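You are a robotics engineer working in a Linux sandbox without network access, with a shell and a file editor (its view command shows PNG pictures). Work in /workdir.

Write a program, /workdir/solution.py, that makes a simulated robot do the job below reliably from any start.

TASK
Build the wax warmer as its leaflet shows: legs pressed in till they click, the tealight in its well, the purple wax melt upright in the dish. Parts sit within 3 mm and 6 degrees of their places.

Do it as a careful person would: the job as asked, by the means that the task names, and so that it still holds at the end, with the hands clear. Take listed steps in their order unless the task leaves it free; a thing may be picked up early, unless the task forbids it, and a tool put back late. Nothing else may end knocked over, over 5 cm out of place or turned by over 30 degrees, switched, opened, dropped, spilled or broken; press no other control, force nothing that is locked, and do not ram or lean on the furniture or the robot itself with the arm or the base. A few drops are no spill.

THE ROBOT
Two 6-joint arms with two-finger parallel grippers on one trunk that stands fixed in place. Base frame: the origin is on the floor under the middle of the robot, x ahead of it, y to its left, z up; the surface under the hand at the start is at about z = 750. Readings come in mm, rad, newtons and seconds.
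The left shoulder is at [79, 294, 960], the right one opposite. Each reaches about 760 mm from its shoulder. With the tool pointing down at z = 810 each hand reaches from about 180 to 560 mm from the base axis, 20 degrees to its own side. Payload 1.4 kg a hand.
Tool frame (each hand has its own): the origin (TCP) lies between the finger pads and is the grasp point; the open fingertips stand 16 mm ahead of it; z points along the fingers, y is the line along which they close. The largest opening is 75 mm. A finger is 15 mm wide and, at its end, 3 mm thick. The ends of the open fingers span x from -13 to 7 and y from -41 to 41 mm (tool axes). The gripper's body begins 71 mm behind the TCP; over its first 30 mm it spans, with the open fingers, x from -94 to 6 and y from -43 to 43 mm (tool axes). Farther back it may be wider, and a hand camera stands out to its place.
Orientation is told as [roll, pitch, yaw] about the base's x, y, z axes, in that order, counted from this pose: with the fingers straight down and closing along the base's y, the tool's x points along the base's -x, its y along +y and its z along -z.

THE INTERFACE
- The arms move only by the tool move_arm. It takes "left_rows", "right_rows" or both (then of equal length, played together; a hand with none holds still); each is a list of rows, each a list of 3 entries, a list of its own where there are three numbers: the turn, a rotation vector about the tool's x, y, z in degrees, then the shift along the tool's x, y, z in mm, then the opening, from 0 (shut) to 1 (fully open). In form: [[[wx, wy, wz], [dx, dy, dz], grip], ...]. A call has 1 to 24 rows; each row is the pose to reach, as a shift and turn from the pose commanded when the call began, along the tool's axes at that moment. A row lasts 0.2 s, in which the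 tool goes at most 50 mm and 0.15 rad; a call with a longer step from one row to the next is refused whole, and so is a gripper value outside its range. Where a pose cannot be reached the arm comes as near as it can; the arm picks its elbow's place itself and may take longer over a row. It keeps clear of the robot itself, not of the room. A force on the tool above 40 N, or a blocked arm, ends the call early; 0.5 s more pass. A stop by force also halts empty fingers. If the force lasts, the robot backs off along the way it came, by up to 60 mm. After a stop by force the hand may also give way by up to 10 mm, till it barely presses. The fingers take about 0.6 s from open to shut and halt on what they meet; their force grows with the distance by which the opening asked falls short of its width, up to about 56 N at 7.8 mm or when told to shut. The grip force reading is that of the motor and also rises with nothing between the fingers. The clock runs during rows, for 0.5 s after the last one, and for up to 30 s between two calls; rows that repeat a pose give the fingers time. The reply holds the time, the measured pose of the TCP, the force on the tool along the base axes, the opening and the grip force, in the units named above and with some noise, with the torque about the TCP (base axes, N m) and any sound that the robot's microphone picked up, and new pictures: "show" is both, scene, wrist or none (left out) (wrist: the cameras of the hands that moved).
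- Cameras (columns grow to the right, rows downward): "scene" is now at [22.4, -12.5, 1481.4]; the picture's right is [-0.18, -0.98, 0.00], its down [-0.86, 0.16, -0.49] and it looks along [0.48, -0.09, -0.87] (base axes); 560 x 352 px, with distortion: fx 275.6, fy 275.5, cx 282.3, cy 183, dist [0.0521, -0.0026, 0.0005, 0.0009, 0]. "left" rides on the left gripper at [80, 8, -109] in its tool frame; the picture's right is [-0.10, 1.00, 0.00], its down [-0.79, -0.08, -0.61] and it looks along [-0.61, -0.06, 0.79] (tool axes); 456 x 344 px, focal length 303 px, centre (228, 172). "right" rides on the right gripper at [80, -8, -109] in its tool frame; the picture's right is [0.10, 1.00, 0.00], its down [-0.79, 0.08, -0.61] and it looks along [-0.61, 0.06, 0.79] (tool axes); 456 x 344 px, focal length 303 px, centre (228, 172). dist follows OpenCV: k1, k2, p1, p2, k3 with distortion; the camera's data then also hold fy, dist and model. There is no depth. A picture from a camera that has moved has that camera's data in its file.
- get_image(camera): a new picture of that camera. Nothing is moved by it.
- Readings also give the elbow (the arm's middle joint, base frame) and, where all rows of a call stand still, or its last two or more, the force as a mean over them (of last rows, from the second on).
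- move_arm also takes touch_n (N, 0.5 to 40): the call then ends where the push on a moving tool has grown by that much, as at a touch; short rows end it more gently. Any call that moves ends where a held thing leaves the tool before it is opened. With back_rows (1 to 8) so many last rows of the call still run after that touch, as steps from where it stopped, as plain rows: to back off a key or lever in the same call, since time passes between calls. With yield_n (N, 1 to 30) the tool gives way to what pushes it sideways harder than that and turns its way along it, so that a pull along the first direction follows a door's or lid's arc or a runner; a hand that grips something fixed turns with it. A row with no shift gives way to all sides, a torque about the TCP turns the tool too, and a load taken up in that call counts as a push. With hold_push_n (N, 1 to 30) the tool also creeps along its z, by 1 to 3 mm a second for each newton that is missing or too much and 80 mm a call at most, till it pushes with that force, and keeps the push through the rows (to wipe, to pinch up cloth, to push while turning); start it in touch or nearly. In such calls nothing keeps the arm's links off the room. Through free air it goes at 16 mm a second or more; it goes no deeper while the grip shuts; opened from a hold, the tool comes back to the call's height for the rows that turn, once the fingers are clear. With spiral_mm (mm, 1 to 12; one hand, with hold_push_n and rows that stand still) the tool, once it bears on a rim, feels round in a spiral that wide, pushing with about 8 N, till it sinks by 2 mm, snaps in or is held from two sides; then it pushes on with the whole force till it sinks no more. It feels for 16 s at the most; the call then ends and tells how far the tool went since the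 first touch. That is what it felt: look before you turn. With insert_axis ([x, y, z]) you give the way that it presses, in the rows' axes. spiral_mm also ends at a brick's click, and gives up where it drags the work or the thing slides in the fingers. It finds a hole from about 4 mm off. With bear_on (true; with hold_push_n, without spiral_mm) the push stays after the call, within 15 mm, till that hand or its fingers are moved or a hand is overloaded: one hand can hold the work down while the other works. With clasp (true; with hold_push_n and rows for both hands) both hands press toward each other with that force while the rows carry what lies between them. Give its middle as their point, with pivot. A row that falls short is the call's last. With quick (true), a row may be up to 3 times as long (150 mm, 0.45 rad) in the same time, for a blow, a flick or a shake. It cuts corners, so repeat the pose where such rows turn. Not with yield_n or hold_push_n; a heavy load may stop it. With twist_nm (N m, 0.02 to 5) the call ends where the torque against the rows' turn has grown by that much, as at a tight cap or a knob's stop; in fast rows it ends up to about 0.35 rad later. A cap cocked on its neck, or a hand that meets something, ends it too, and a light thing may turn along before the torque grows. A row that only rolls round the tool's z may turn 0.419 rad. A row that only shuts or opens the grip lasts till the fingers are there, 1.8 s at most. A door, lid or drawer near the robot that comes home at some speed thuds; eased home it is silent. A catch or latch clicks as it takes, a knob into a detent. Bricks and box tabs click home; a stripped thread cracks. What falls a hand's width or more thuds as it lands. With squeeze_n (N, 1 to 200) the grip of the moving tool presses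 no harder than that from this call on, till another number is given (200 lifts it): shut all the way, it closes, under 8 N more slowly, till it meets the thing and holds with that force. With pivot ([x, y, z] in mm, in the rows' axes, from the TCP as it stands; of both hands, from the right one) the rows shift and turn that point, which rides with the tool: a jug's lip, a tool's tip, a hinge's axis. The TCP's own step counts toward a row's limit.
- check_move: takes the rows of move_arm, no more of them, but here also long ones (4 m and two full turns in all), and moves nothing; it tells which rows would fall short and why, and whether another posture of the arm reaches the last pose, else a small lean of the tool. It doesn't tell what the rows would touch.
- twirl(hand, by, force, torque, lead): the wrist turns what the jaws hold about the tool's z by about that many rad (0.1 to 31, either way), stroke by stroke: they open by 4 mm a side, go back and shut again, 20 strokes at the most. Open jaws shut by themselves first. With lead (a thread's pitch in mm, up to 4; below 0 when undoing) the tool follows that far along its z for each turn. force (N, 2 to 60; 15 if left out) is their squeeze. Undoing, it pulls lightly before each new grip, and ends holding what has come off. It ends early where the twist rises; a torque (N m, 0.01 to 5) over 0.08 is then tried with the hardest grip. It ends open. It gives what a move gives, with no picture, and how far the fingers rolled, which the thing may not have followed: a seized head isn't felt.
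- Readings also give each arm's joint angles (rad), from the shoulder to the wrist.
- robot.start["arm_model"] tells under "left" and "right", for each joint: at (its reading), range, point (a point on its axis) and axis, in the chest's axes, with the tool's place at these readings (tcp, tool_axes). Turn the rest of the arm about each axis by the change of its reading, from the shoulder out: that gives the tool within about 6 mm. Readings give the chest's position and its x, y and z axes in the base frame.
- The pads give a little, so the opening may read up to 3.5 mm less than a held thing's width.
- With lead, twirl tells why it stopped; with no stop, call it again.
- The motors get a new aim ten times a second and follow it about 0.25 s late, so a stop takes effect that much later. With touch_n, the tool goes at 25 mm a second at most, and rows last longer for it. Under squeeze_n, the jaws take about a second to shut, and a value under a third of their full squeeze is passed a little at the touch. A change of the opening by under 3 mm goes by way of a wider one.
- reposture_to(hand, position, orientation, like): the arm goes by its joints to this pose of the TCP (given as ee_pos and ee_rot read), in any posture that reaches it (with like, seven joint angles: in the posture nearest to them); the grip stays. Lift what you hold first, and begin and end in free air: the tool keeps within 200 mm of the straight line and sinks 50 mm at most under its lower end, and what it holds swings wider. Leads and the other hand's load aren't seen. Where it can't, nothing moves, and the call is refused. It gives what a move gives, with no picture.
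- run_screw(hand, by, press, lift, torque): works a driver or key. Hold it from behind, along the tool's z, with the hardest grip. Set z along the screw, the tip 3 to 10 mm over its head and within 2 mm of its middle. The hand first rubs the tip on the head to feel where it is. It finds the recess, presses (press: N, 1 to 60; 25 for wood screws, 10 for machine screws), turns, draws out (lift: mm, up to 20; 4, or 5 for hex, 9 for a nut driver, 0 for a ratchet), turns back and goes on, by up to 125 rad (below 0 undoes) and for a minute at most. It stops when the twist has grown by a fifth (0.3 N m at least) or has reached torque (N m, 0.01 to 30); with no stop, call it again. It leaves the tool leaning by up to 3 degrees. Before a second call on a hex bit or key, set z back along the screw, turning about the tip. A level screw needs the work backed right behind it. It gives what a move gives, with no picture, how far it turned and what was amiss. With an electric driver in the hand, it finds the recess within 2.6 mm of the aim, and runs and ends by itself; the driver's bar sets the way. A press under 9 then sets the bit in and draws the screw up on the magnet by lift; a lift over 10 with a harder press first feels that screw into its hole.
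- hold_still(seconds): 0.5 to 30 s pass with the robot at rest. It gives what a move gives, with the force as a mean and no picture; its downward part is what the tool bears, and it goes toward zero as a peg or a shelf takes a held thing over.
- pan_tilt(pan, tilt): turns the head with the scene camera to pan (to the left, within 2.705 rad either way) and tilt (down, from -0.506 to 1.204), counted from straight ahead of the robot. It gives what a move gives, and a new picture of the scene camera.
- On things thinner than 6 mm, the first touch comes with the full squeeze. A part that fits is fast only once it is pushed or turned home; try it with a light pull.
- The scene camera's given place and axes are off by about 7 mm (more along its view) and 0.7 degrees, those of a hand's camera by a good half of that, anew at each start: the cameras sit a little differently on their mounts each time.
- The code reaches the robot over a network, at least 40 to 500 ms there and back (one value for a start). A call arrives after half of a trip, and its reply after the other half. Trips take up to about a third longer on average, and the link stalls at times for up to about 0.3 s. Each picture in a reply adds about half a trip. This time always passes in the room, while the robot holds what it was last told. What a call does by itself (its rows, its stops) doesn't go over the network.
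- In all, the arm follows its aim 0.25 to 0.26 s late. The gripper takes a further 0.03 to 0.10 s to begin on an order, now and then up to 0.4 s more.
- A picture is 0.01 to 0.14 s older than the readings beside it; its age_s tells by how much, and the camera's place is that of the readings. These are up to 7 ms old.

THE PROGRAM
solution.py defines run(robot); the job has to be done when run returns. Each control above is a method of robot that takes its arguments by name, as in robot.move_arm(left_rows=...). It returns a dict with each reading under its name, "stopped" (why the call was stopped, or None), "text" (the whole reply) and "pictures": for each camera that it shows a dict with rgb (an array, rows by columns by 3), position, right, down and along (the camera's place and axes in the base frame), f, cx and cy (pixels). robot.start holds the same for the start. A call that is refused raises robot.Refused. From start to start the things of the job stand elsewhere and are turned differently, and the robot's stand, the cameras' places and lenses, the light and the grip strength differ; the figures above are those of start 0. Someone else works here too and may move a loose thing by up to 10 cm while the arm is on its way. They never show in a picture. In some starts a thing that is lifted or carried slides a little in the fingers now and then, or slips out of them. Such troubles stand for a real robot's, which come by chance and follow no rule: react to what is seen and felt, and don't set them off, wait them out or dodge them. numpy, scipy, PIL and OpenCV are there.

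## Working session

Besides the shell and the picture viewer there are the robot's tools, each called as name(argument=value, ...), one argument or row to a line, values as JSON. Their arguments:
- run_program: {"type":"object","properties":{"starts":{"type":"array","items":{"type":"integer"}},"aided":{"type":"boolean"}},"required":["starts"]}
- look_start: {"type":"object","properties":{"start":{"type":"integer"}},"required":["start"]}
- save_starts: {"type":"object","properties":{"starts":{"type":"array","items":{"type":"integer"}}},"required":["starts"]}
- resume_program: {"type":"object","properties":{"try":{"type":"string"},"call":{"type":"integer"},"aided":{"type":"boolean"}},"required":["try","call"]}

Start 0 reads:
time_s: 0.0
left_ee_pos: [344.1, 195.3, 971.4]
left_ee_rot: [0.009, 0.002, 0.0]
left_force: [-0.3, 0.4, 0.0]
left_moment: [-0.01, 0.02, 0.0]
left_gripper_width: 74.9
left_finger_force: 0.2
left_joint angles: [0.312, 0.281, 0.0, 1.538, 1.326, 1.58, 0.312]
left_elbow: [150.8, 270.2, 1211.6]
right_ee_pos: [264.7, -70.2, 971.7]
right_ee_rot: [-0.005, -0.004, 0.002]
right_force: [0.6, -0.4, -0.4]
right_moment: [0.02, 0.01, -0.02]
right_gripper_width: 75.3
right_finger_force: 0.1
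right_joint angles: [0.749, 0.255, 0.0, 1.569, 1.318, 1.576, 0.747]
right_elbow: [122.4, -241.0, 1214.1]
chest position: [-0.0, 0.0, 960.0]
chest axes: [[1.0, 0.0, 0.0], [0.0, 1.0, 0.0], [0.0, 0.0, 1.0]]
head pan, tilt: [-0.182, 1.063]
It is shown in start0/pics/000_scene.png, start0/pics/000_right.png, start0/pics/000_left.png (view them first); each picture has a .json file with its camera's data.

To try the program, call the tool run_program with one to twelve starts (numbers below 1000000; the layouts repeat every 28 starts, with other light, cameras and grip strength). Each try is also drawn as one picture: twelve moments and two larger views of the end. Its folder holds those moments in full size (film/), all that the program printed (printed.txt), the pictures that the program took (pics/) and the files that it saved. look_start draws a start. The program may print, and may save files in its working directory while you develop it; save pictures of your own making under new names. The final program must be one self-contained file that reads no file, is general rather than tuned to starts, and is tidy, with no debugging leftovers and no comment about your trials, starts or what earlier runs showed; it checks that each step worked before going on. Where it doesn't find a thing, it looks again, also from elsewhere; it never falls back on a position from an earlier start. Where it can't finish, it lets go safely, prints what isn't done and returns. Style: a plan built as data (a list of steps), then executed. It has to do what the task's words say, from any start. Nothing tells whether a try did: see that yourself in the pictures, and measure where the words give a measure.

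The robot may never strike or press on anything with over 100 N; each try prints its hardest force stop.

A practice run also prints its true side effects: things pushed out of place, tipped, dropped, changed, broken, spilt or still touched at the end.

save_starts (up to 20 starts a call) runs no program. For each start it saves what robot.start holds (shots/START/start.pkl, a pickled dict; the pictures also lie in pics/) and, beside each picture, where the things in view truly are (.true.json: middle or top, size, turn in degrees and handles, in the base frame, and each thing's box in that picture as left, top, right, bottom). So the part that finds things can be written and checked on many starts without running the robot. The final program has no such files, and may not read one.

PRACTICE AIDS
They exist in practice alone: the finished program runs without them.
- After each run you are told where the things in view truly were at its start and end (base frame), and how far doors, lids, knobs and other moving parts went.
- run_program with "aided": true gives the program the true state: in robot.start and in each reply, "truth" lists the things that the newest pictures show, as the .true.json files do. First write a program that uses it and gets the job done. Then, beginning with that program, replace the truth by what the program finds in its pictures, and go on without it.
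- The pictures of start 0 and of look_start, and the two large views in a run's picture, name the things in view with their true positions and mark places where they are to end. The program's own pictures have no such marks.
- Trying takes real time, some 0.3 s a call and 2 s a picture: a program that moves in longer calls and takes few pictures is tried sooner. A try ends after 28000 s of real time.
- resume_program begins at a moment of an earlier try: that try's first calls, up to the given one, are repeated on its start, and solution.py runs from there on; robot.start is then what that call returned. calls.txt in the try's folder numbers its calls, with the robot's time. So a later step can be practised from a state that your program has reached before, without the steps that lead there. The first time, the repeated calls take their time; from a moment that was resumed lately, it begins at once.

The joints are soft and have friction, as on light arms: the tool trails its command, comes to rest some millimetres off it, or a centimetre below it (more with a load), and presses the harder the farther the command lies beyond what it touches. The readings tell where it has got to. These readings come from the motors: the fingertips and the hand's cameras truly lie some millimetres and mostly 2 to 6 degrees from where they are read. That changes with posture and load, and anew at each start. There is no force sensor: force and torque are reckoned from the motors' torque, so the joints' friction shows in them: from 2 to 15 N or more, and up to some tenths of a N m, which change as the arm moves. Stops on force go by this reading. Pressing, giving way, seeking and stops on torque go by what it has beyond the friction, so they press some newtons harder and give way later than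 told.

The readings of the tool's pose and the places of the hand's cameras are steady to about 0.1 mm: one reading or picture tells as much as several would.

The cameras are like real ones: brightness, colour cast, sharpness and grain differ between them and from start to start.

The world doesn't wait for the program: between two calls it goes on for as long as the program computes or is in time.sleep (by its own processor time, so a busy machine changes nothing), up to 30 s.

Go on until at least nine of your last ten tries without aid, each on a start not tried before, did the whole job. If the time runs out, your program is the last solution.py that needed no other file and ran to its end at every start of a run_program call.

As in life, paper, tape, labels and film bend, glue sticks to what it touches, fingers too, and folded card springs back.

```bash
cd /workdir; ls -laR . | head -50; cat start0/pics/*.json; nproc; free -g; python3 -V; pip list 2>/dev/null
```

```text
.:
total 16
drwxr-xr-x  4 agent agent 4096 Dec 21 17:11 .
drwxr-xr-x 22 root  root  4096 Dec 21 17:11 ..
drwxr-xr-x  2 agent agent 4096 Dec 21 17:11 pics
drwxr-xr-x  3 agent agent 4096 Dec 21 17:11 start0

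./pics:
total 8
drwxr-xr-x 2 agent agent 4096 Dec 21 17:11 .
drwxr-xr-x 4 agent agent 4096 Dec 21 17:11 ..

./start0:
total 12
drwxr-xr-x 3 agent agent 4096 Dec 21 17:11 .
drwxr-xr-x 4 agent agent 4096 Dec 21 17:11 ..
drwxr-xr-x 2 agent agent 4096 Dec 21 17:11 pics

./start0/pics:
total 660
drwxr-xr-x 2 agent agent   4096 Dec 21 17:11 .
drwxr-xr-x 3 agent agent   4096 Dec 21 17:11 ..
-rw-r--r-- 1 agent agent    197 Jan  1  1970 000_left.json
-rw-r--r-- 1 agent agent 189138 Jan  1  1970 000_left.png
-rw-r--r-- 1 agent agent    196 Jan  1  1970 000_right.json
-rw-r--r-- 1 agent agent 196127 Jan  1  1970 000_right.png
-rw-r--r-- 1 agent agent    274 Jan  1  1970 000_scene.json
-rw-r--r-- 1 agent agent 264296 Jan  1  1970 000_scene.png
{"position": [264.6, 202.9, 1080.9], "right": [0.0986, 0.9951, 0.0074], "down": [0.7876, -0.0825, 0.6106], "along": [0.6083, -0.0544, -0.7918], "f": 303.3, "cx": 228.0, "cy": 172.0, "age_s": 0.025}{"position": [184.2, -77.7, 1080.9], "right": [-0.0984, 0.9952, -0.0065], "down": [0.7848, 0.0816, 0.6144], "along": [0.6119, 0.0553, -0.789], "f": 303.3, "cx": 228.0, "cy": 172.0, "age_s": 0.045}{"position": [22.4, -12.5, 1481.4], "right": [-0.1799, -0.9837, 0.0], "down": [-0.8596, 0.1572, -0.4863], "along": [0.4783, -0.0875, -0.8738], "f": 275.6, "cx": 282.3, "cy": 183.0, "fy": 275.5, "dist": [0.0521, -0.0026, 0.0005, 0.0009, 0], "model": "radial", "age_s": 0.045}2
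               total        used        free      shared  buff/cache   available
Mem:               3           0           3           0           0           3
Swap:              0           0           0
Python 3.13.15
```

View /workdir/start0/pics/000_scene.png

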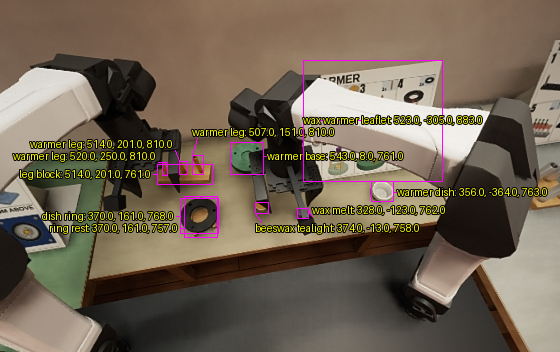

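View /workdir/start0/pics/000_right.png

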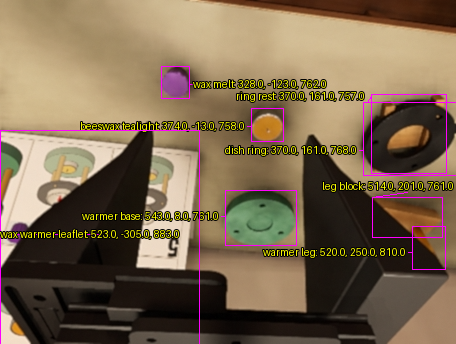

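View /workdir/start0/pics/000_left.png

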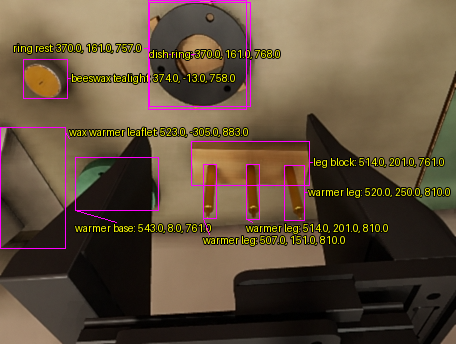

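save_starts(
  starts=[0,1,2,3,4,5,6,7,8,9,10,11,12,13],
)

```text
shots/0: start.pkl, pics/000_scene.true.json, pics/000_right.true.json, pics/000_left.true.json
shots/1: start.pkl, pics/000_scene.true.json, pics/000_right.true.json, pics/000_left.true.json
shots/2: start.pkl, pics/000_scene.true.json, pics/000_right.true.json, pics/000_left.true.json
shots/3: start.pkl, pics/000_scene.true.json, pics/000_right.true.json, pics/000_left.true.json
shots/4: start.pkl, pics/000_scene.true.json, pics/000_right.true.json, pics/000_left.true.json
shots/5: start.pkl, pics/000_scene.true.json, pics/000_right.true.json, pics/000_left.true.json
shots/6: start.pkl, pics/000_scene.true.json, pics/000_right.true.json, pics/000_left.true.json
shots/7: start.pkl, pics/000_scene.true.json, pics/000_right.true.json, pics/000_left.true.json
shots/8: start.pkl, pics/000_scene.true.json, pics/000_right.true.json, pics/000_left.true.json
shots/9: start.pkl, pics/000_scene.true.json, pics/000_right.true.json, pics/000_left.true.json
shots/10: start.pkl, pics/000_scene.true.json, pics/000_right.true.json, pics/000_left.true.json
shots/11: start.pkl, pics/000_scene.true.json, pics/000_right.true.json, pics/000_left.true.json
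shots/12: start.pkl, pics/000_scene.true.json, pics/000_right.true.json, pics/000_left.true.json
shots/13: start.pkl, pics/000_scene.true.json, pics/000_right.true.json, pics/000_left.true.json
```

look_start(
  start=1,
)

```text
time_s: 0.0
left_ee_pos: [278.9, 438.7, 971.3]
left_ee_rot: [0.016, -0.002, 0.004]
left_force: [-0.1, 0.6, 1.4]
left_moment: [-0.02, 0.02, 0.02]
left_gripper_width: 74.9
left_finger_force: 0.0
left_joint angles: [-0.478, 0.089, 0.0, 1.768, 1.278, 1.585, -0.475]
left_elbow: [99.9, 323.7, 1222.6]
right_ee_pos: [361.3, -236.6, 971.5]
right_ee_rot: [0.005, 0.002, 0.0]
right_force: [-0.7, -0.2, -0.5]
right_moment: [-0.01, 0.0, -0.02]
right_gripper_width: 75.0
right_finger_force: 0.0
right_joint angles: [0.18, 0.304, 0.0, 1.508, 1.332, 1.566, 0.18]
right_elbow: [159.6, -281.4, 1211.9]
chest position: [0.0, -0.0, 960.2]
chest axes: [[1.0, 0.0, 0.0], [0.0, 1.0, 0.0], [0.0, 0.0, 1.0]]
head pan, tilt: [-0.422, 1.038]
pictures: runs/002_start1/pics/000_scene.png, runs/002_start1/pics/000_right.png, runs/002_start1/pics/000_left.png
```

```bash
cd /workdir; ls shots/0 shots/0/pics; cat shots/0/pics/*.true.json; python3 -c "
import pickle
s=pickle.load(open('shots/0/start.pkl','rb'))
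for k,v in s.items():
    if k=='pictures':
        for c,p in v.items(): print(c,{a:(b if a!='rgb' else b.shape) for a,b in p.items()})
    else: print(k,v)
"; python3 -c "
import numpy, scipy, cv2, PIL; print(numpy.__version__, scipy.__version__, cv2.__version__, PIL.__version__)
import matplotlib"; which gcc g++ cc
```

```text
shots/0:
pics
start.pkl

shots/0/pics:
000_left.json
000_left.png
000_left.true.json
000_right.json
000_right.png
000_right.true.json
000_scene.json
000_scene.png
000_scene.true.json
{"time_s": 0.0, "things": [{"name": "warmer base", "centre": [543.0, 8.0, 761.0], "size": [110.0, 110.0, 22.0], "yaw": -145.0, "tilt": 0, "foot_top_z": [750.0, 772.0], "box": [75, 157, 158, 210]}, {"name": "beeswax tealight", "centre": [374.0, -13.0, 758.0], "size": [38.0, 38.0, 16.0], "yaw": 112.0, "tilt": 0, "foot_top_z": [750.0, 766.0], "box": [23, 59, 67, 98]}, {"name": "dish ring", "centre": [370.0, 161.0, 768.0], "size": [102.0, 102.0, 8.0], "yaw": -54.0, "tilt": 0, "foot_top_z": [764.0, 772.0], "box": [149, 2, 250, 106]}, {"name": "warmer dish", "centre": [356.0, -364.0, 763.0], "size": [58.0, 58.0, 26.0], "yaw": -20.0, "tilt": 0, "foot_top_z": [750.0, 776.0]}, {"name": "wax melt", "centre": [328.0, -123.0, 762.0], "size": [30.0, 30.0, 24.0], "yaw": -17.0, "tilt": 0, "foot_top_z": [750.0, 774.0]}, {"name": "warmer leg", "centre": [520.0, 250.0, 810.0], "size": [12.0, 12.0, 98.0], "yaw": 82.0, "tilt": 0, "foot_top_z": [761.0, 859.0], "box": [284, 165, 304, 220]}, {"name": "warmer leg", "centre": [514.0, 201.0, 810.0], "size": [12.0, 12.0, 98.0], "yaw": 82.0, "tilt": 0, "foot_top_z": [761.0, 859.0], "box": [246, 164, 259, 219]}, {"name": "warmer leg", "centre": [507.0, 151.0, 810.0], "size": [12.0, 12.0, 98.0], "yaw": 82.0, "tilt": 0, "foot_top_z": [761.0, 859.0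], "box": [203, 164, 216, 218]}, {"name": "ring rest", "centre": [370.0, 161.0, 757.0], "size": [64.0, 100.0, 14.0], "yaw": -74.0, "tilt": 0, "foot_top_z": [750.0, 764.0], "box": [148, 0, 246, 109]}, {"name": "leg block", "centre": [514.0, 201.0, 761.0], "size": [150.0, 56.0, 22.0], "yaw": -98.0, "tilt": 0, "foot_top_z": [750.0, 772.0], "box": [191, 141, 309, 185]}, {"name": "wax warmer leaflet", "centre": [523.0, -305.0, 883.0], "size": [420.0, 193.0, 265.0], "yaw": -90.0, "tilt": 0, "foot_top_z": [750.0, 1015.0], "box": [0, 127, 65, 248]}]}{"time_s": 0.0, "things": [{"name": "warmer base", "centre": [543.0, 8.0, 761.0], "size": [110.0, 110.0, 22.0], "yaw": -145.0, "tilt": 0, "foot_top_z": [750.0, 772.0], "box": [225, 190, 296, 245]}, {"name": "beeswax tealight", "centre": [374.0, -13.0, 758.0], "size": [38.0, 38.0, 16.0], "yaw": 112.0, "tilt": 0, "foot_top_z": [750.0, 766.0], "box": [251, 108, 283, 141]}, {"name": "dish ring", "centre": [370.0, 161.0, 768.0], "size": [102.0, 102.0, 8.0], "yaw": -54.0, "tilt": 0, "foot_top_z": [764.0, 772.0], "box": [363, 102, 456, 175]}, {"name": "warmer dish", "centre": [356.0, -364.0, 763.0], "size": [58.0, 58.0, 26.0], "yaw": -20.0, "tilt": 0, "foot_top_z": [750.0, 776.0]}, {"name": "wax melt", "centre": [328.0, -123.0, 762.0], "size": [30.0, 30.0, 24.0], "yaw": -17.0, "tilt": 0, "foot_top_z": [750.0, 774.0], "box": [161, 66, 189, 98]}, {"name": "warmer leg", "centre": [520.0, 250.0, 810.0], "size": [12.0, 12.0, 98.0], "yaw": 82.0, "tilt": 0, "foot_top_z": [761.0, 859.0], "box": [412, 226, 445, 269]}, {"name": "warmer leg", "centre": [514.0, 201.0, 810.0], "size": [12.0, 12.0, 98.0], "yaw": 82.0, "tilt": 0, "foot_top_z": [761.0, 859.0]}, {"name": "warmer leg", "centre": [507.0, 151.0, 810.0], "size": [12.0, 12.0, 98.0], "yaw": 82.0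, "tilt": 0, "foot_top_z": [761.0, 859.0]}, {"name": "ring rest", "centre": [370.0, 161.0, 757.0], "size": [64.0, 100.0, 14.0], "yaw": -74.0, "tilt": 0, "foot_top_z": [750.0, 764.0], "box": [371, 94, 446, 173]}, {"name": "leg block", "centre": [514.0, 201.0, 761.0], "size": [150.0, 56.0, 22.0], "yaw": -98.0, "tilt": 0, "foot_top_z": [750.0, 772.0], "box": [372, 197, 442, 237]}, {"name": "wax warmer leaflet", "centre": [523.0, -305.0, 883.0], "size": [420.0, 193.0, 265.0], "yaw": -90.0, "tilt": 0, "foot_top_z": [750.0, 1015.0], "box": [0, 130, 199, 344]}]}{"time_s": 0.0, "things": [{"name": "warmer base", "centre": [543.0, 8.0, 761.0], "size": [110.0, 110.0, 22.0], "yaw": -145.0, "tilt": 0, "foot_top_z": [750.0, 772.0], "box": [230, 142, 263, 174]}, {"name": "beeswax tealight", "centre": [374.0, -13.0, 758.0], "size": [38.0, 38.0, 16.0], "yaw": 112.0, "tilt": 0, "foot_top_z": [750.0, 766.0], "box": [255, 202, 268, 213]}, {"name": "dish ring", "centre": [370.0, 161.0, 768.0], "size": [102.0, 102.0, 8.0], "yaw": -54.0, "tilt": 0, "foot_top_z": [764.0, 772.0], "box": [180, 198, 218, 233]}, {"name": "warmer dish", "centre": [356.0, -364.0, 763.0], "size": [58.0, 58.0, 26.0], "yaw": -20.0, "tilt": 0, "foot_top_z": [750.0, 776.0], "box": [371, 181, 393, 201]}, {"name": "wax melt", "centre": [328.0, -123.0, 762.0], "size": [30.0, 30.0, 24.0], "yaw": -17.0, "tilt": 0, "foot_top_z": [750.0, 774.0], "box": [297, 208, 308, 218]}, {"name": "warmer leg", "centre": [520.0, 250.0, 810.0], "size": [12.0, 12.0, 98.0], "yaw": 82.0, "tilt": 0, "foot_top_z": [761.0, 859.0], "box": [162, 162, 167, 175]}, {"name": "warmer leg", "centre": [514.0, 201.0, 810.0], "size": [12.0, 12.0, 98.0], "yaw": 82.0, "tilt": 0, "foot_top_z": [761.0, 859.0], "box": [179, 161, 187, 174]}, {"name": "warmer leg",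 "centre": [507.0, 151.0, 810.0], "size": [12.0, 12.0, 98.0], "yaw": 82.0, "tilt": 0, "foot_top_z": [761.0, 859.0], "box": [192, 155, 203, 174]}, {"name": "ring rest", "centre": [370.0, 161.0, 757.0], "size": [64.0, 100.0, 14.0], "yaw": -74.0, "tilt": 0, "foot_top_z": [750.0, 764.0], "box": [184, 196, 217, 237]}, {"name": "leg block", "centre": [514.0, 201.0, 761.0], "size": [150.0, 56.0, 22.0], "yaw": -98.0, "tilt": 0, "foot_top_z": [750.0, 772.0], "box": [157, 164, 212, 184]}, {"name": "wax warmer leaflet", "centre": [523.0, -305.0, 883.0], "size": [420.0, 193.0, 265.0], "yaw": -90.0, "tilt": 0, "foot_top_z": [750.0, 1015.0], "box": [303, 60, 442, 181]}]}stopped None
text time_s: 0.0
left_ee_pos: [344.1, 195.3, 971.4]
left_ee_rot: [0.009, 0.002, 0.0]
left_force: [-0.3, 0.4, 0.0]
left_moment: [-0.01, 0.02, 0.0]
left_gripper_width: 74.9
left_finger_force: 0.2
left_joint angles: [0.312, 0.281, 0.0, 1.538, 1.326, 1.58, 0.312]
left_elbow: [150.8, 270.2, 1211.6]
right_ee_pos: [264.7, -70.2, 971.7]
right_ee_rot: [-0.005, -0.004, 0.002]
right_force: [0.6, -0.4, -0.4]
right_moment: [0.02, 0.01, -0.02]
right_gripper_width: 75.3
right_finger_force: 0.1
right_joint angles: [0.749, 0.255, 0.0, 1.569, 1.318, 1.576, 0.747]
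right_elbow: [122.4, -241.0, 1214.1]
chest position: [-0.0, 0.0, 960.0]
chest axes: [[1.0, 0.0, 0.0], [0.0, 1.0, 0.0], [0.0, 0.0, 1.0]]
head pan, tilt: [-0.182, 1.063]
time_s 0.0
left_ee_pos [344.1, 195.3, 971.4]
left_ee_rot [0.009, 0.002, 0.0]
left_force [-0.3, 0.4, 0.0]
left_moment [-0.01, 0.02, 0.0]
left_gripper_width 74.9
left_finger_force 0.2
left_joint angles [0.312, 0.281, 0.0, 1.538, 1.326, 1.58, 0.312]
left_elbow [150.8, 270.2, 1211.6]
right_ee_pos [264.7, -70.2, 971.7]
right_ee_rot [-0.005, -0.004, 0.002]
right_force [0.6, -0.4, -0.4]
right_moment [0.02, 0.01, -0.02]
right_gripper_width 75.3
right_finger_force 0.1
right_joint angles [0.749, 0.255, 0.0, 1.569, 1.318, 1.576, 0.747]
right_elbow [122.4, -241.0, 1214.1]
chest position [-0.0, 0.0, 960.0]
chest axes [[1.0, 0.0, 0.0], [0.0, 1.0, 0.0], [0.0, 0.0, 1.0]]
head pan, tilt [-0.182, 1.063]
scene {'position': array([  22.4,  -12.5, 1481.4]), 'right': array([-0.1799, -0.9837,  0.    ]), 'down': array([-0.8596,  0.1572, -0.4863]), 'along': array([ 0.4783, -0.0875, -0.8738]), 'f': 275.6, 'cx': 282.3, 'cy': 183.0, 'fy': 275.5, 'dist': array([ 0.0521, -0.0026,  0.0005,  0.0009,  0.    ]), 'model': 'radial', 'age_s': 0.045, 'rgb': (352, 560, 3)}
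right {'position': array([ 184.2,  -77.7, 1080.9]), 'right': array([-0.0984,  0.9952, -0.0065]), 'down': array([0.7848, 0.0816, 0.6144]), 'along': array([ 0.6119,  0.0553, -0.789 ]), 'f': 303.3, 'cx': 228.0, 'cy': 172.0, 'age_s': 0.045, 'rgb': (344, 456, 3)}
left {'position': array([ 264.6,  202.9, 1080.9]), 'right': array([0.0986, 0.9951, 0.0074]), 'down': array([ 0.7876, -0.0825,  0.6106]), 'along': array([ 0.6083, -0.0544, -0.7918]), 'f': 303.3, 'cx': 228.0, 'cy': 172.0, 'age_s': 0.025, 'rgb': (344, 456, 3)}
arm_model {'left': {'at': [0.31294, 0.28082, 0.0, 1.53833, 1.32628, 1.57917, 0.31224], 'range': [[-2.58309, 3.01942], [-1.53589, 2.05949], [0.0, 0.0], [0.03491, 3.05433], [-1.53589, 1.53589], [0.03491, 3.10669], [-2.05949, 2.05949]], 'point': [[60.0, 300.0, -40.9], [79.0, 293.8, 0.0], [79.0, 293.8, 0.0], [148.6, 271.3, 253.7], [388.6, 193.6, 251.6], [425.9, 181.6, 177.4], [388.3, 194.1, 142.3]], 'axis': [[0.0, 0.0, -1.0], [0.3079, 0.9514, 0.0], [0.0, 0.0, 0.0], [0.3079, 0.9514, 0.0], [0.3079, 0.9514, 0.0], [0.9514, -0.3079, -0.0038], [0.0011, -0.0092, 1.0]], 'slides': [False, False, False, False, False, False, False], 'tcp': [344.2, 195.3, 11.3], 'tool_axes': [[-1.0, 0.0007, 0.0011], [0.0007, 1.0, 0.0092], [-0.0011, 0.0092, -1.0]]}, 'right': {'at': [0.74892, 0.25464, 0.0, 1.56957, 1.3179, 1.57638, 0.74735], 'range': [[-2.58309, 3.01942], [-1.53589, 2.05949], [0.0, 0.0], [0.03491, 3.05433], [-1.53589, 1.53589], [0.03491, 3.10669], [-2.05949, 2.05949]], 'point': [[60.0, -300.0, -40.9], [74.6, -286.4, 0.0], [74.6, -286.4, 0.0], [123.4, -241.1, 255.5], [308.1, -69.4, 252.1], [337.0, -42.5, 178.1], [308.2, -69.6, 142.8]], 'axis': [[0.0, 0.0, 1.0], [-0.6808, 0.7324, 0.0], [0.0, 0.0, 0.0], [-0.6808, 0.7324, 0.0], [-0.6808, 0.7324, 0.0], [-0.7324, -0.6808, 0.0006], [0.0034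, -0.0045, -1.0]], 'slides': [False, False, False, False, False, False, False], 'tcp': [264.6, -70.2, 11.7], 'tool_axes': [[-1.0, -0.0015, -0.0034], [-0.0015, 1.0, -0.0046], [0.0034, -0.0045, -1.0]]}}
2.3.5 1.16.1 4.12.0 12.3.0Traceback (most recent call last):
  File "<string>", line 3, in <module>
    import matplotlib
ModuleNotFoundError: No module named 'matplotlib'
which: no gcc in (/usr/local/sbin:/usr/local/bin:/usr/sbin:/usr/bin:/sbin:/bin)
which: no g++ in (/usr/local/sbin:/usr/local/bin:/usr/sbin:/usr/bin:/sbin:/bin)
which: no cc in (/usr/local/sbin:/usr/local/bin:/usr/sbin:/usr/bin:/sbin:/bin)
```

save_starts(
  starts=[14,15,16,17],
)

```text
shots/14: start.pkl, pics/000_scene.true.json, pics/000_right.true.json, pics/000_left.true.json
shots/15: start.pkl, pics/000_scene.true.json, pics/000_right.true.json, pics/000_left.true.json
shots/16: start.pkl, pics/000_scene.true.json, pics/000_right.true.json, pics/000_left.true.json
shots/17: start.pkl, pics/000_scene.true.json, pics/000_right.true.json, pics/000_left.true.json
```

```bash
cd /workdir; mkdir -p v; cat > mont.py <<'E'
import sys, cv2, numpy as np
def mont(ims, cols, out, scale=1.0, labels=None):
    ims=[cv2.imread(i) if isinstance(i,str) else i for i in ims]
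    ims=[cv2.resize(i,None,fx=scale,fy=scale,interpolation=cv2.INTER_CUBIC if scale>1 else cv2.INTER_AREA) for i in ims]
    h=max(i.shape[0] for i in ims); w=max(i.shape[1] for i in ims)
    rows=(len(ims)+cols-1)//cols
    M=np.zeros((rows*h,cols*w,3),np.uint8)
    for k,i in enumerate(ims):
        r,c=divmod(k,cols); M[r*h:r*h+i.shape[0],c*w:c*w+i.shape[1]]=i
        if labels: cv2.putText(M,str(labels[k]),(c*w+4,r*h+16),0,0.5,(0,255,255),1)
    cv2.imwrite(out,M)
if __name__=='__main__':
    out,cols,scale=sys.argv[1],int(sys.argv[2]),float(sys.argv[3])
    f=sys.argv[4:]
    mont(f,cols,out,scale,[x.split('/')[-1][:-4] if 'shots' not in x else x.split('/')[1] for x in f])
E
python3 mont.py v/a.png 3 1 shots/{0,1,2,3,4,5,6,7,8}/pics/000_scene.png;python3 mont.py v/b.png 3 1 shots/{9,10,11,12,13,14,15,16,17}/pics/000_scene.png
python3 - <<'E'
import json,pickle
for s in range(18):
    t=json.load(open(f'shots/{s}/pics/000_scene.true.json'))['things']
    st=pickle.load(open(f'shots/{s}/start.pkl','rb'))
    print(s, st['left_ee_pos'], st['right_ee_pos'], st['head pan, tilt'], st['chest position'])
    print('   ', '; '.join(f"{x['name'].split()[-1]} {x['centre'][0]:.0f},{x['centre'][1]:.0f},{x['foot_top_z'][0]:.0f} y{x['yaw']:.0f} {'x'.join(str(int(v)) for v in x['size'])}" for x in t))
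E
```

```text
0 [344.1, 195.3, 971.4] [264.7, -70.2, 971.7] [-0.182, 1.063] [-0.0, 0.0, 960.0]
    base 543,8,750 y-145 110x110x22; tealight 374,-13,750 y112 38x38x16; ring 370,161,764 y-54 102x102x8; dish 356,-364,750 y-20 58x58x26; melt 328,-123,750 y-17 30x30x24; leg 520,250,761 y82 12x12x98; leg 514,201,761 y82 12x12x98; leg 507,151,761 y82 12x12x98; rest 370,161,750 y-74 64x100x14; block 514,201,750 y-98 150x56x22; leaflet 523,-305,750 y-90 420x193x265
1 [278.9, 438.7, 971.3] [361.3, -236.6, 971.5] [-0.422, 1.038] [0.0, -0.0, 960.2]
    base 519,-101,750 y72 110x110x22; tealight 343,-426,750 y-101 38x38x16; ring 365,86,764 y-39 102x102x8; dish 325,-329,750 y-123 58x58x26; melt 343,-211,750 y40 30x30x24; leg 487,112,761 y115 12x12x98; leg 508,66,761 y115 12x12x98; leg 530,21,761 y115 12x12x98; pin 229,471,758 y90 12x12x98; block 230,470,750 y-90 56x56x34; leaflet 439,610,750 y-90 420x193x265; leaflet 535,-400,750 y-90 420x193x265; rest 365,86,750 y-59 64x100x14; block 508,66,750 y-65 150x56x22
2 [318.3, 100.1, 970.8] [300.7, -145.5, 971.1] [-0.243, 1.049] [0.1, -0.0, 959.9]
    base 499,-111,750 y-84 110x110x22; tealight 378,-421,750 y140 38x38x16; ring 379,64,764 y-76 102x102x8; dish 342,-56,750 y126 58x58x26; melt 382,-153,750 y-74 30x30x24; leg 508,145,761 y117 12x12x98; leg 531,101,761 y117 12x12x98; leg 555,57,761 y117 12x12x98; rest 379,64,750 y-96 64x100x14; block 531,101,750 y-63 150x56x22; leaflet 544,-410,750 y-90 420x193x265; block 230,470,750 y-90 56x56x34
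3 [287.4, 418.4, 968.6] [331.9, -213.0, 972.0] [-0.014, 0.883] [-0.1, 0.0, 960.3]
    base 489,-113,750 y71 110x110x22; tealight 363,-160,750 y-133 38x38x16; ring 434,39,764 y-91 102x102x8; dish 456,-360,750 y-45 58x58x26; melt 392,-284,750 y-105 30x30x24; leg 665,17,761 y70 12x12x98; leg 648,-30,761 y70 12x12x98; leg 631,-77,761 y70 12x12x98; pin 329,471,758 y90 12x12x98; block 330,470,750 y-90 56x56x34; ring 200,485,750 y90 60x60x35; leaflet 539,610,750 y-90 420x193x265; rest 434,39,750 y-111 64x100x14; leaflet 644,-410,750 y-90 420x193x265; block 648,-30,750 y-110 150x56x22
4 [270.1, 453.1, 969.7] [305.4, -131.6, 972.1] [-0.147, 1.086] [-0.0, 0.0, 959.9]
    base 496,-43,750 y-55 110x110x22; tealight 296,-179,750 y-114 38x38x16; ring 279,126,764 y-96 102x102x8; dish 317,-94,750 y-114 58x58x26; melt 323,-295,750 y-177 30x30x24; leg 472,196,761 y102 12x12x98; leg 483,147,761 y102 12x12x98; leg 493,98,761 y102 12x12x98; block 180,520,750 y-90 56x56x34; leaflet 388,660,750 y-90 420x193x265; ring 50,535,750 y90 60x60x35; leaflet 494,-360,750 y-90 420x193x265; rest 279,126,750 y-116 64x100x14; block 483,147,750 y-78 150x56x22
5 [247.8, 112.7, 1023.7] [305.1, -134.9, 971.7] [-0.293, 1.091] [-0.0, -0.2, 960.1]
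    base 477,-95,750 y-113 110x110x22; tealight 361,-135,750 y104 38x38x16; ring 368,95,764 y-79 102x102x8; dish 366,-313,750 y11 58x58x26; melt 554,58,750 y133 30x30x24; leg 479,154,761 y87 12x12x98; leg 476,104,761 y87 12x12x98; leg 474,54,761 y87 12x12x98; rest 368,95,750 y-99 64x100x14; block 476,104,750 y-93 150x56x22; leaflet 525,-405,750 y-91 420x193x265; pin 229,471,758 y90 12x12x98; block 230,470,750 y-90 56x56x34
6 [331.7, 212.8, 971.4] [268.8, -53.1, 971.5] [0.044, 1.168] [0.1, 0.1, 959.9]
    base 432,-12,750 y175 110x110x22; tealight 220,-301,750 y103 38x38x16; ring 228,161,764 y-59 102x102x8; dish 224,-166,750 y-11 58x58x26; melt 365,88,750 y103 30x30x24; leg 391,255,761 y88 12x12x98; leg 390,205,761 y88 12x12x98; leg 388,155,761 y88 12x12x98; block 390,205,750 y-92 150x56x22; rest 228,161,750 y-79 64x100x14; leaflet 441,-306,750 y-88 420x193x265; pin 129,571,758 y90 12x12x98
7 [289.9, 165.1, 1001.9] [308.3, -126.3, 974.1] [-0.152, 1.072] [-0.1, -0.1, 959.9]
    base 526,-19,750 y-93 110x110x22; tealight 312,-48,750 y132 38x38x16; ring 353,177,764 y-47 102x102x8; dish 298,-333,750 y100 58x58x26; melt 406,-74,750 y52 30x30x24; leg 510,201,761 y107 12x12x98; leg 525,153,761 y107 12x12x98; leg 539,105,761 y107 12x12x98; rest 353,177,750 y-67 64x100x14; leaflet 539,-331,750 y-87 420x193x265; block 525,153,750 y-73 150x56x22; pin 229,521,758 y90 12x12x98; block 230,520,750 y-90 56x56x34
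8 [310.7, 121.6, 972.2] [294.9, -157.1, 971.9] [-0.227, 1.119] [0.1, -0.1, 960.1]
    base 467,-116,750 y-14 110x110x22; tealight 317,-83,750 y-161 38x38x16; ring 371,72,764 y-50 102x102x8; dish 359,-317,750 y43 58x58x26; melt 579,13,750 y113 30x30x24; leg 505,165,761 y92 12x12x98; leg 507,115,761 y92 12x12x98; leg 508,65,761 y92 12x12x98; rest 371,72,750 y-70 64x100x14; block 507,115,750 y-88 150x56x22; leaflet 544,-410,750 y-90 420x193x265; block 230,470,750 y-90 56x56x34
9 [272.8, 24.9, 973.2] [279.3, -278.3, 972.4] [-0.344, 1.049] [0.1, 0.1, 960.0]
    base 468,-224,750 y87 110x110x22; tealight 329,-125,750 y-131 38x38x16; ring 478,-54,764 y-105 102x102x8; dish 364,-437,750 y-65 58x58x26; melt 437,-321,750 y167 30x30x24; leg 599,-86,761 y85 12x12x98; leg 594,-136,761 y85 12x12x98; leg 590,-186,761 y85 12x12x98; rest 478,-54,750 y-125 64x100x14; pin 279,371,758 y90 12x12x98; block 280,370,750 y-90 56x56x34; block 594,-136,750 y-95 150x56x22; leaflet 592,-507,750 y-89 420x193x265
10 [287.9, 423.9, 970.1] [315.0, -237.4, 1021.5] [-0.494, 1.052] [-0.1, -0.0, 959.9]
    base 449,-93,750 y-67 110x110x22; tealight 329,-162,750 y-167 38x38x16; ring 331,67,764 y-98 102x102x8; dish 303,-416,750 y125 58x58x26; melt 336,-296,750 y-115 30x30x24; leg 581,65,761 y92 12x12x98; leg 583,15,761 y92 12x12x98; leg 585,-35,761 y92 12x12x98; pin 229,471,758 y90 12x12x98; block 230,470,750 y-90 56x56x34; leaflet 439,610,750 y-90 420x193x265; leaflet 473,-400,750 y-90 420x193x265; rest 331,67,750 y-118 64x100x14; block 583,15,750 y-88 150x56x22
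11 [317.9, 97.7, 971.9] [327.6, -219.7, 971.9] [-0.408, 1.0] [0.0, -0.0, 960.1]
    base 537,-201,750 y104 110x110x22; tealight 384,-180,750 y-19 38x38x16; ring 464,23,764 y-50 102x102x8; dish 382,-494,750 y-63 58x58x26; melt 361,-55,750 y87 30x30x24; leg 645,10,761 y92 12x12x98; leg 647,-40,761 y92 12x12x98; leg 649,-90,761 y92 12x12x98; rest 464,23,750 y-70 64x100x14; pin 279,371,758 y90 12x12x98; block 280,370,750 y-90 56x56x34; leaflet 570,-500,750 y-87 420x193x265; block 647,-40,750 y-88 150x56x22
12 [290.2, 412.3, 967.9] [318.8, -232.1, 1022.5] [-0.147, 0.935] [-0.2, -0.1, 959.8]
    base 528,-138,750 y2 110x110x22; tealight 471,-378,750 y144 38x38x16; ring 511,92,764 y-97 102x102x8; dish 464,-286,750 y39 58x58x26; melt 393,-409,750 y-122 30x30x24; leg 689,28,761 y71 12x12x98; leg 673,-19,761 y71 12x12x98; leg 656,-66,761 y71 12x12x98; pin 329,421,758 y90 12x12x98; block 330,420,750 y-90 56x56x34; ring 200,435,750 y90 60x60x35; leaflet 539,560,750 y-90 420x193x265; rest 290,710,750 y90 64x64x22; leaflet 637,-431,750 y-89 420x193x265; rest 511,92,750 y-117 64x100x14
13 [285.1, 174.9, 995.4] [262.9, -80.3, 1019.3] [0.147, 1.059] [-0.0, -0.1, 960.2]
    base 484,-36,750 y152 110x110x22; tealight 323,-177,750 y-27 38x38x16; ring 274,146,764 y-83 102x102x8; dish 233,-32,750 y150 58x58x26; melt 377,30,750 y5 30x30x24; leg 433,198,761 y92 12x12x98; leg 435,148,761 y92 12x12x98; leg 437,98,761 y92 12x12x98; rest 274,146,750 y-103 64x100x14; block 435,148,750 y-88 150x56x22; leaflet 494,-360,750 y-90 420x193x265; block 180,520,750 y-90 56x56x34
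14 [292.6, 160.4, 1012.7] [262.4, -73.9, 1003.0] [0.003, 0.99] [0.1, 0.1, 960.0]
    base 437,69,750 y176 110x110x22; tealight 447,-64,750 y-88 38x38x16; ring 404,251,764 y-40 102x102x8; dish 389,-144,750 y-166 58x58x26; melt 396,-264,750 y-27 30x30x24; leg 602,182,761 y104 12x12x98; leg 615,133,761 y104 12x12x98; leg 627,85,761 y104 12x12x98; rest 404,251,750 y-60 64x100x14; block 615,133,750 y-76 150x56x22; leaflet 596,-255,750 y-91 420x193x265
15 [274.7, 443.4, 1012.0] [304.8, -133.6, 995.2] [-0.18, 0.958] [0.0, 0.1, 959.9]
    base 353,-87,750 y-58 110x110x22; tealight 291,-241,750 y13 38x38x16; ring 421,199,764 y-91 102x102x8; dish 376,-218,750 y-87 58x58x26; melt 310,-342,750 y-56 30x30x24; leg 583,191,761 y85 12x12x98; leg 578,141,761 y85 12x12x98; leg 574,92,761 y85 12x12x98; pin 229,521,758 y90 12x12x98; block 230,520,750 y-90 56x56x34; leaflet 439,660,750 y-90 420x193x265; leaflet 544,-360,750 y-90 420x193x265; rest 421,199,750 y-111 64x100x14
16 [268.6, 452.8, 1001.9] [301.9, -140.5, 970.9] [-0.414, 1.105] [0.1, 0.0, 959.9]
    base 515,-24,750 y-80 110x110x22; tealight 415,-145,750 y-10 38x38x16; ring 396,132,764 y-58 102x102x8; dish 385,-327,750 y79 58x58x26; melt 460,-336,750 y139 30x30x24; leg 529,185,761 y102 12x12x98; leg 539,136,761 y102 12x12x98; leg 549,87,761 y102 12x12x98; pin 279,521,758 y90 12x12x98; block 280,520,750 y-90 56x56x34; leaflet 488,660,750 y-90 420x193x265; rest 396,132,750 y-78 64x100x14; leaflet 594,-360,750 y-90 420x193x265; block 539,136,750 y-78 150x56x22
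17 [301.1, 147.0, 972.0] [297.0, -150.8, 1022.1] [-0.229, 1.103] [-0.0, 0.2, 959.9]
    base 497,-85,750 y170 110x110x22; tealight 273,-203,750 y-155 38x38x16; ring 309,57,764 y-84 102x102x8; dish 272,-129,750 y-100 58x58x26; melt 535,31,750 y-158 30x30x24; leg 434,148,761 y85 12x12x98; leg 429,98,761 y85 12x12x98; leg 425,48,761 y85 12x12x98; rest 309,57,750 y-104 64x100x14; block 429,98,750 y-95 150x56x22; leaflet 466,-389,750 y-99 420x193x265; block 180,470,750 y-90 56x56x34
```

View /workdir/v/a.png

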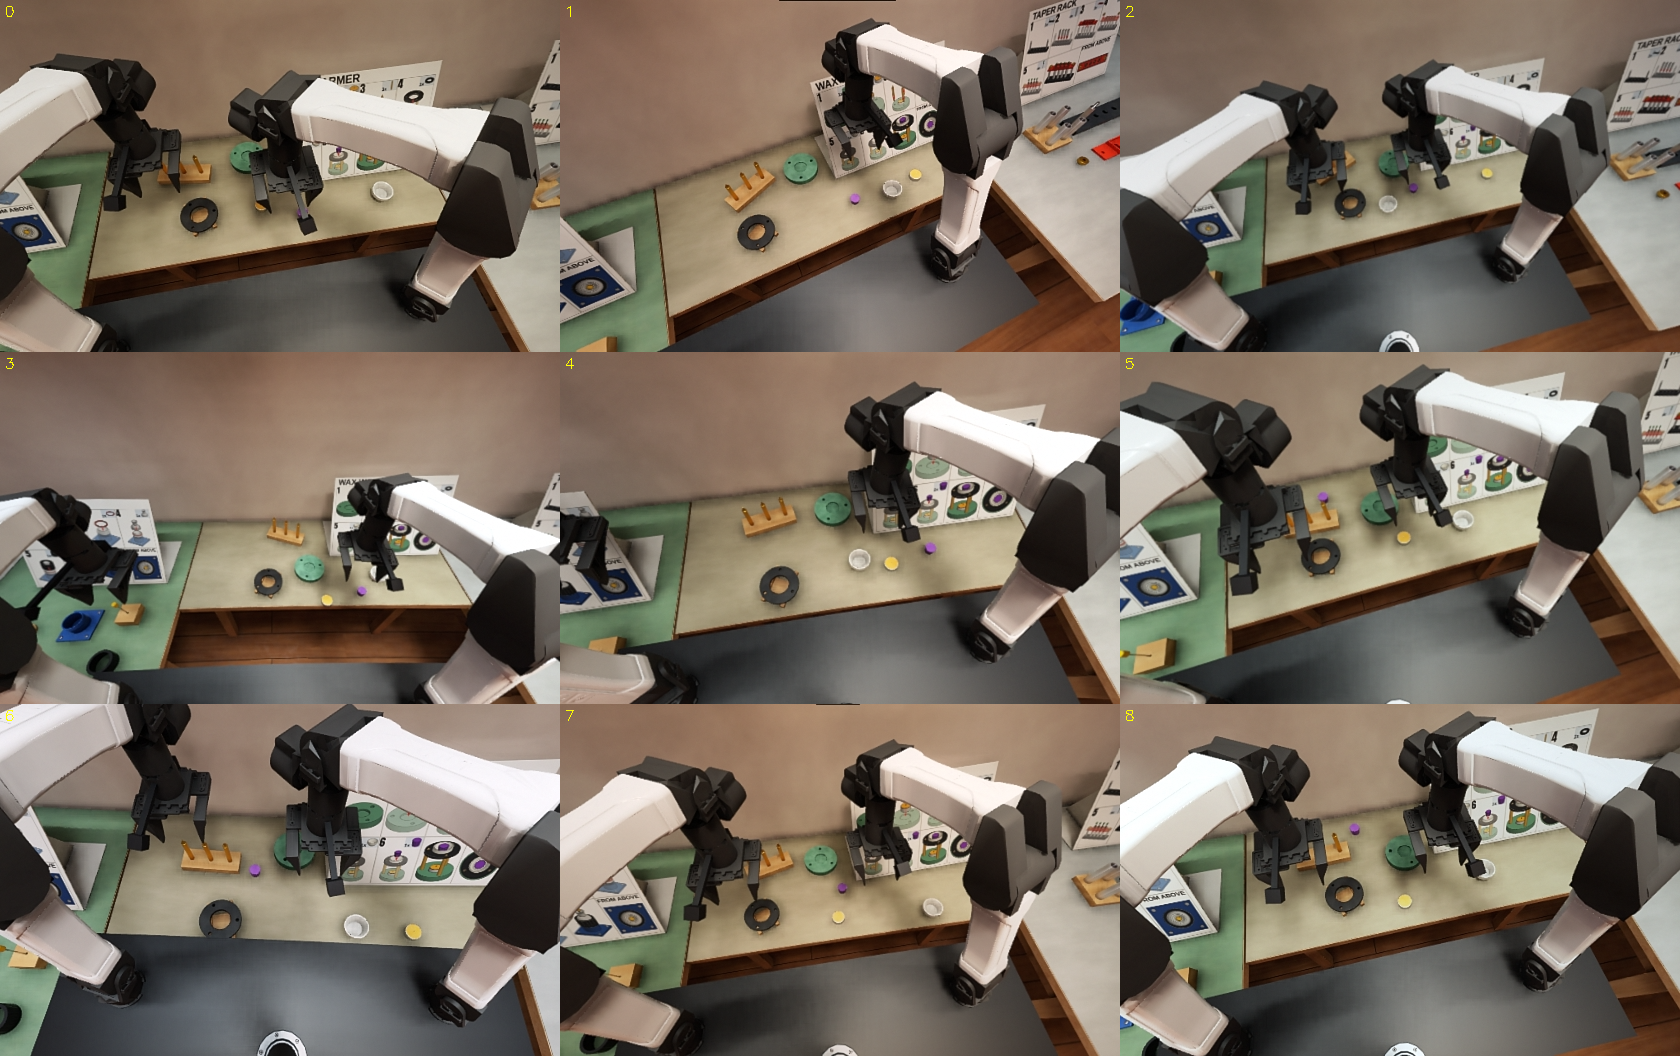

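View /workdir/v/b.png

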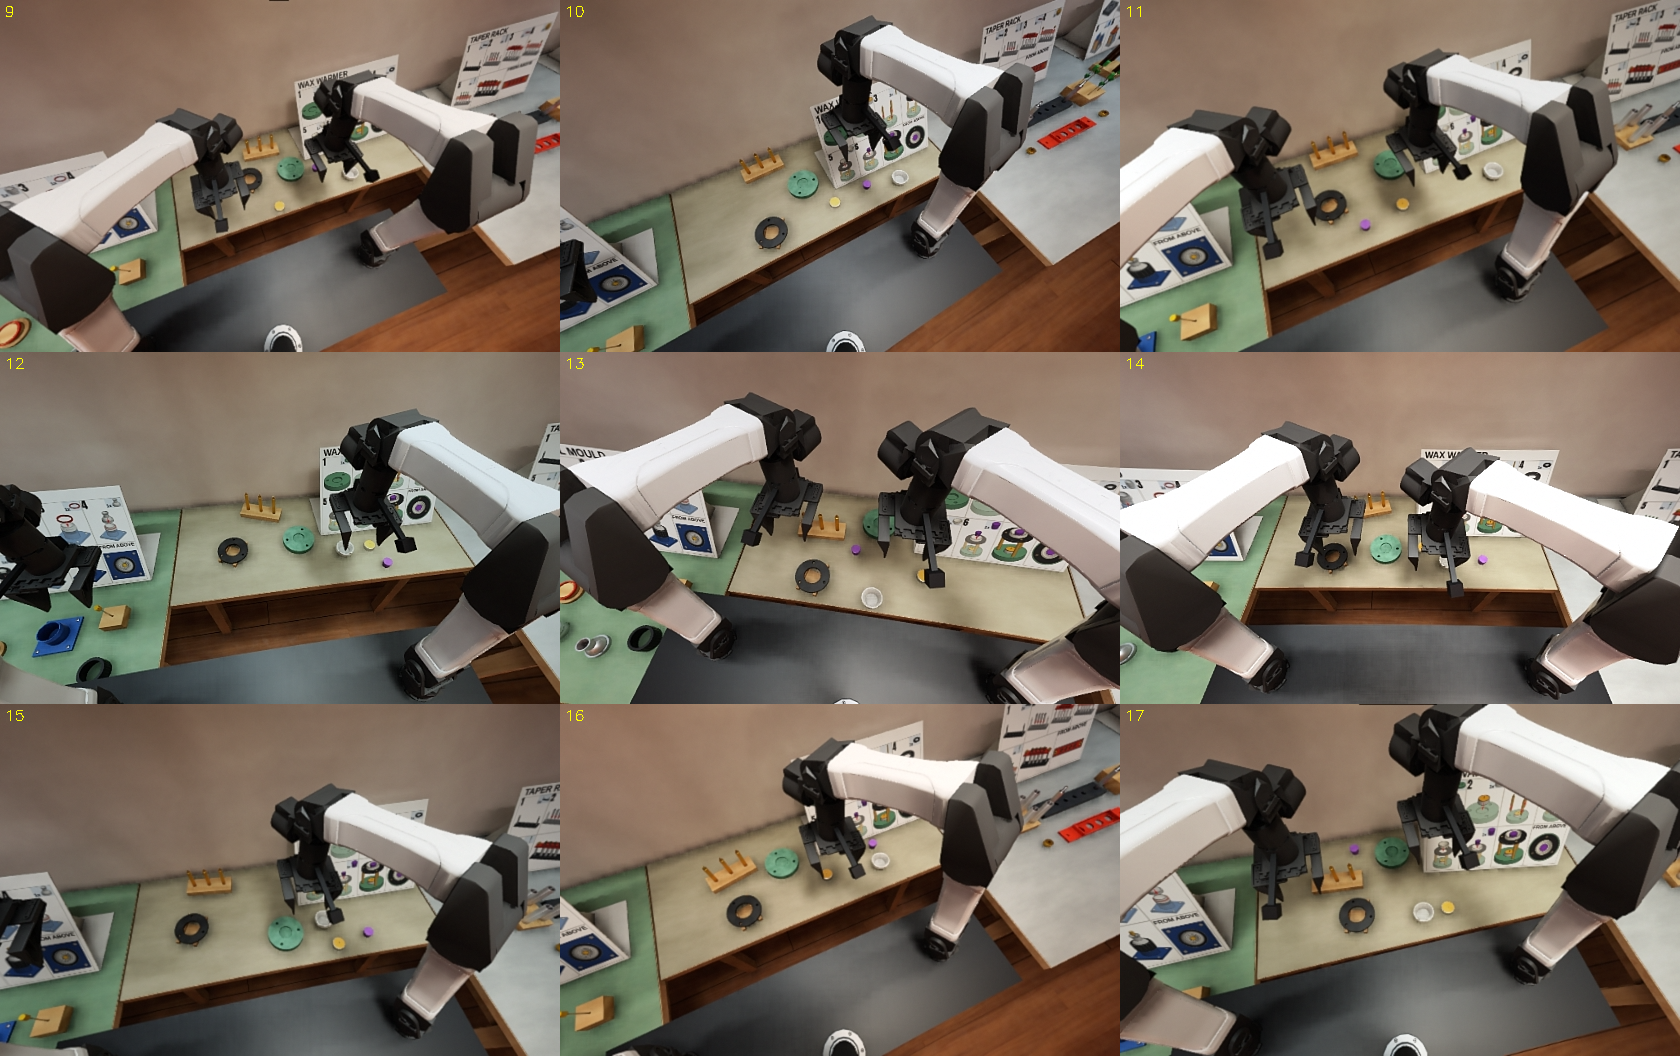

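```bash
cd /workdir; mkdir -p dev; cat > dev/lib0.py <<'E'
import numpy as np, cv2, pickle, json, time
from scipy.spatial.transform import Rotation as Rot
R0=np.diag([-1.,1.,-1.])
def rpy2R(r): return Rot.from_euler('xyz',r).as_matrix()@R0
def R2rpy(R): return Rot.from_matrix(R@R0).as_euler('xyz')
def ori(yaw=0,pitch=0,roll=0):
    return rpy2R(np.radians([roll,pitch,yaw]))
LOG=[]
class Arm:
    def __init__(s,robot,side):
        s.robot=robot; s.side=side; s.last=robot.start
        s.p=np.array(robot.start[side+'_ee_pos'],float); s.R=rpy2R(robot.start[side+'_ee_rot']); s.g=1.0
    def rows(s,p,R,g,step=40,turn=0.12,hold=0):
        d=s.R.T@(np.array(p,float)-s.p); w=Rot.from_matrix(s.R.T@R).as_rotvec()
        n=int(max(1,np.ceil(np.linalg.norm(d)/step),np.ceil(np.linalg.norm(w)/turn)))
        rows=[[list(np.degrees(w*k/n)),list(d*k/n),g] for k in range(1,n+1)]
        return rows+[rows[-1]]*hold
    def go(s,p=None,R=None,g=None,step=40,turn=0.12,hold=0,**kw):
        p=s.p if p is None else np.array(p,float); R=s.R if R is None else R; g=s.g if g is None else g
        rows=s.rows(p,R,g,step,turn,hold)
        if len(rows)>24:
            Rm=s.R@Rot.from_rotvec(Rot.from_matrix(s.R.T@R).as_rotvec()/2).as_matrix()
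            s.go((s.p+p)/2,Rm,g,step,turn)
            return s.go(p,R,g,step,turn,hold,**kw)
        r=s.robot.move_arm(**{s.side+'_rows':rows},**kw)
        s.p,s.R,s.g=p,R,g; s.last=r
        LOG.append(dict(side=s.side,p=p,R=R,g=g,r=r,kw=kw))
        print(s.side,'cmd',p.round(1),np.degrees(R2rpy(R)).round(1),'->',r[s.side+'_ee_pos'],np.degrees(r[s.side+'_ee_rot']).round(1),'F',r[s.side+'_force'],'w',r[s.side+'_gripper_width'],r[s.side+'_finger_force'],r['stopped'],r['time_s'])
        return r
def dump():
    pickle.dump(LOG,open('log.pkl','wb'))
E
cat > dev/e1.py <<'E'
def run(robot):
    L=Arm(robot,'left'); R=Arm(robot,'right')
    print([a for a in dir(robot) if not a.startswith('_')])
    r=R.go([280,-300,930],ori(0,-40),show='wrist',hold=2); print(r['text'])
    R.go([350,-220,930],ori(0,-40),show='wrist',hold=2)
    R.go([350,-400,930],ori(0,-40),show='wrist',hold=2)
    R.go([340,-220,1000],ori(0,-40),show='wrist',hold=2)
    R.go([340,-400,1000],ori(0,-40),show='wrist',hold=2)
    R.go([150,-560,1000],ori(-60,0),hold=2)
    L.go([150,560,1000],ori(60,0),hold=2,show='scene')
    r=robot.pan_tilt(pan=-0.5,tilt=0.85); print(r['text'])
    L.go([480,200,900],ori(0,0),hold=2,show='wrist')
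    L.go([370,161,830],ori(0,0),hold=2,show='wrist')
    L.go([370,161,900],ori(0,0),hold=2)
    L.go([400,200,830],ori(0,-30),hold=2,show='wrist')
    L.go([400,200,930],ori(0,0),hold=2)
    L.go([543,8,930],ori(0,0),hold=2)
    L.go([543,8,820],ori(0,0),hold=2,show='wrist')
    L.go([374,-13,810],ori(0,0),hold=2,show='wrist')
    L.go([374,100,950],ori(0,0),hold=2)
    R.go([356,-364,950],ori(0,0),hold=2)
    R.go([356,-364,820],ori(0,0),hold=2,show='wrist')
    R.go([328,-123,820],ori(0,0),hold=2,show='wrist')
    dump()
E
cat dev/lib0.py dev/e1.py > solution.py
```

```text
(no output)
```

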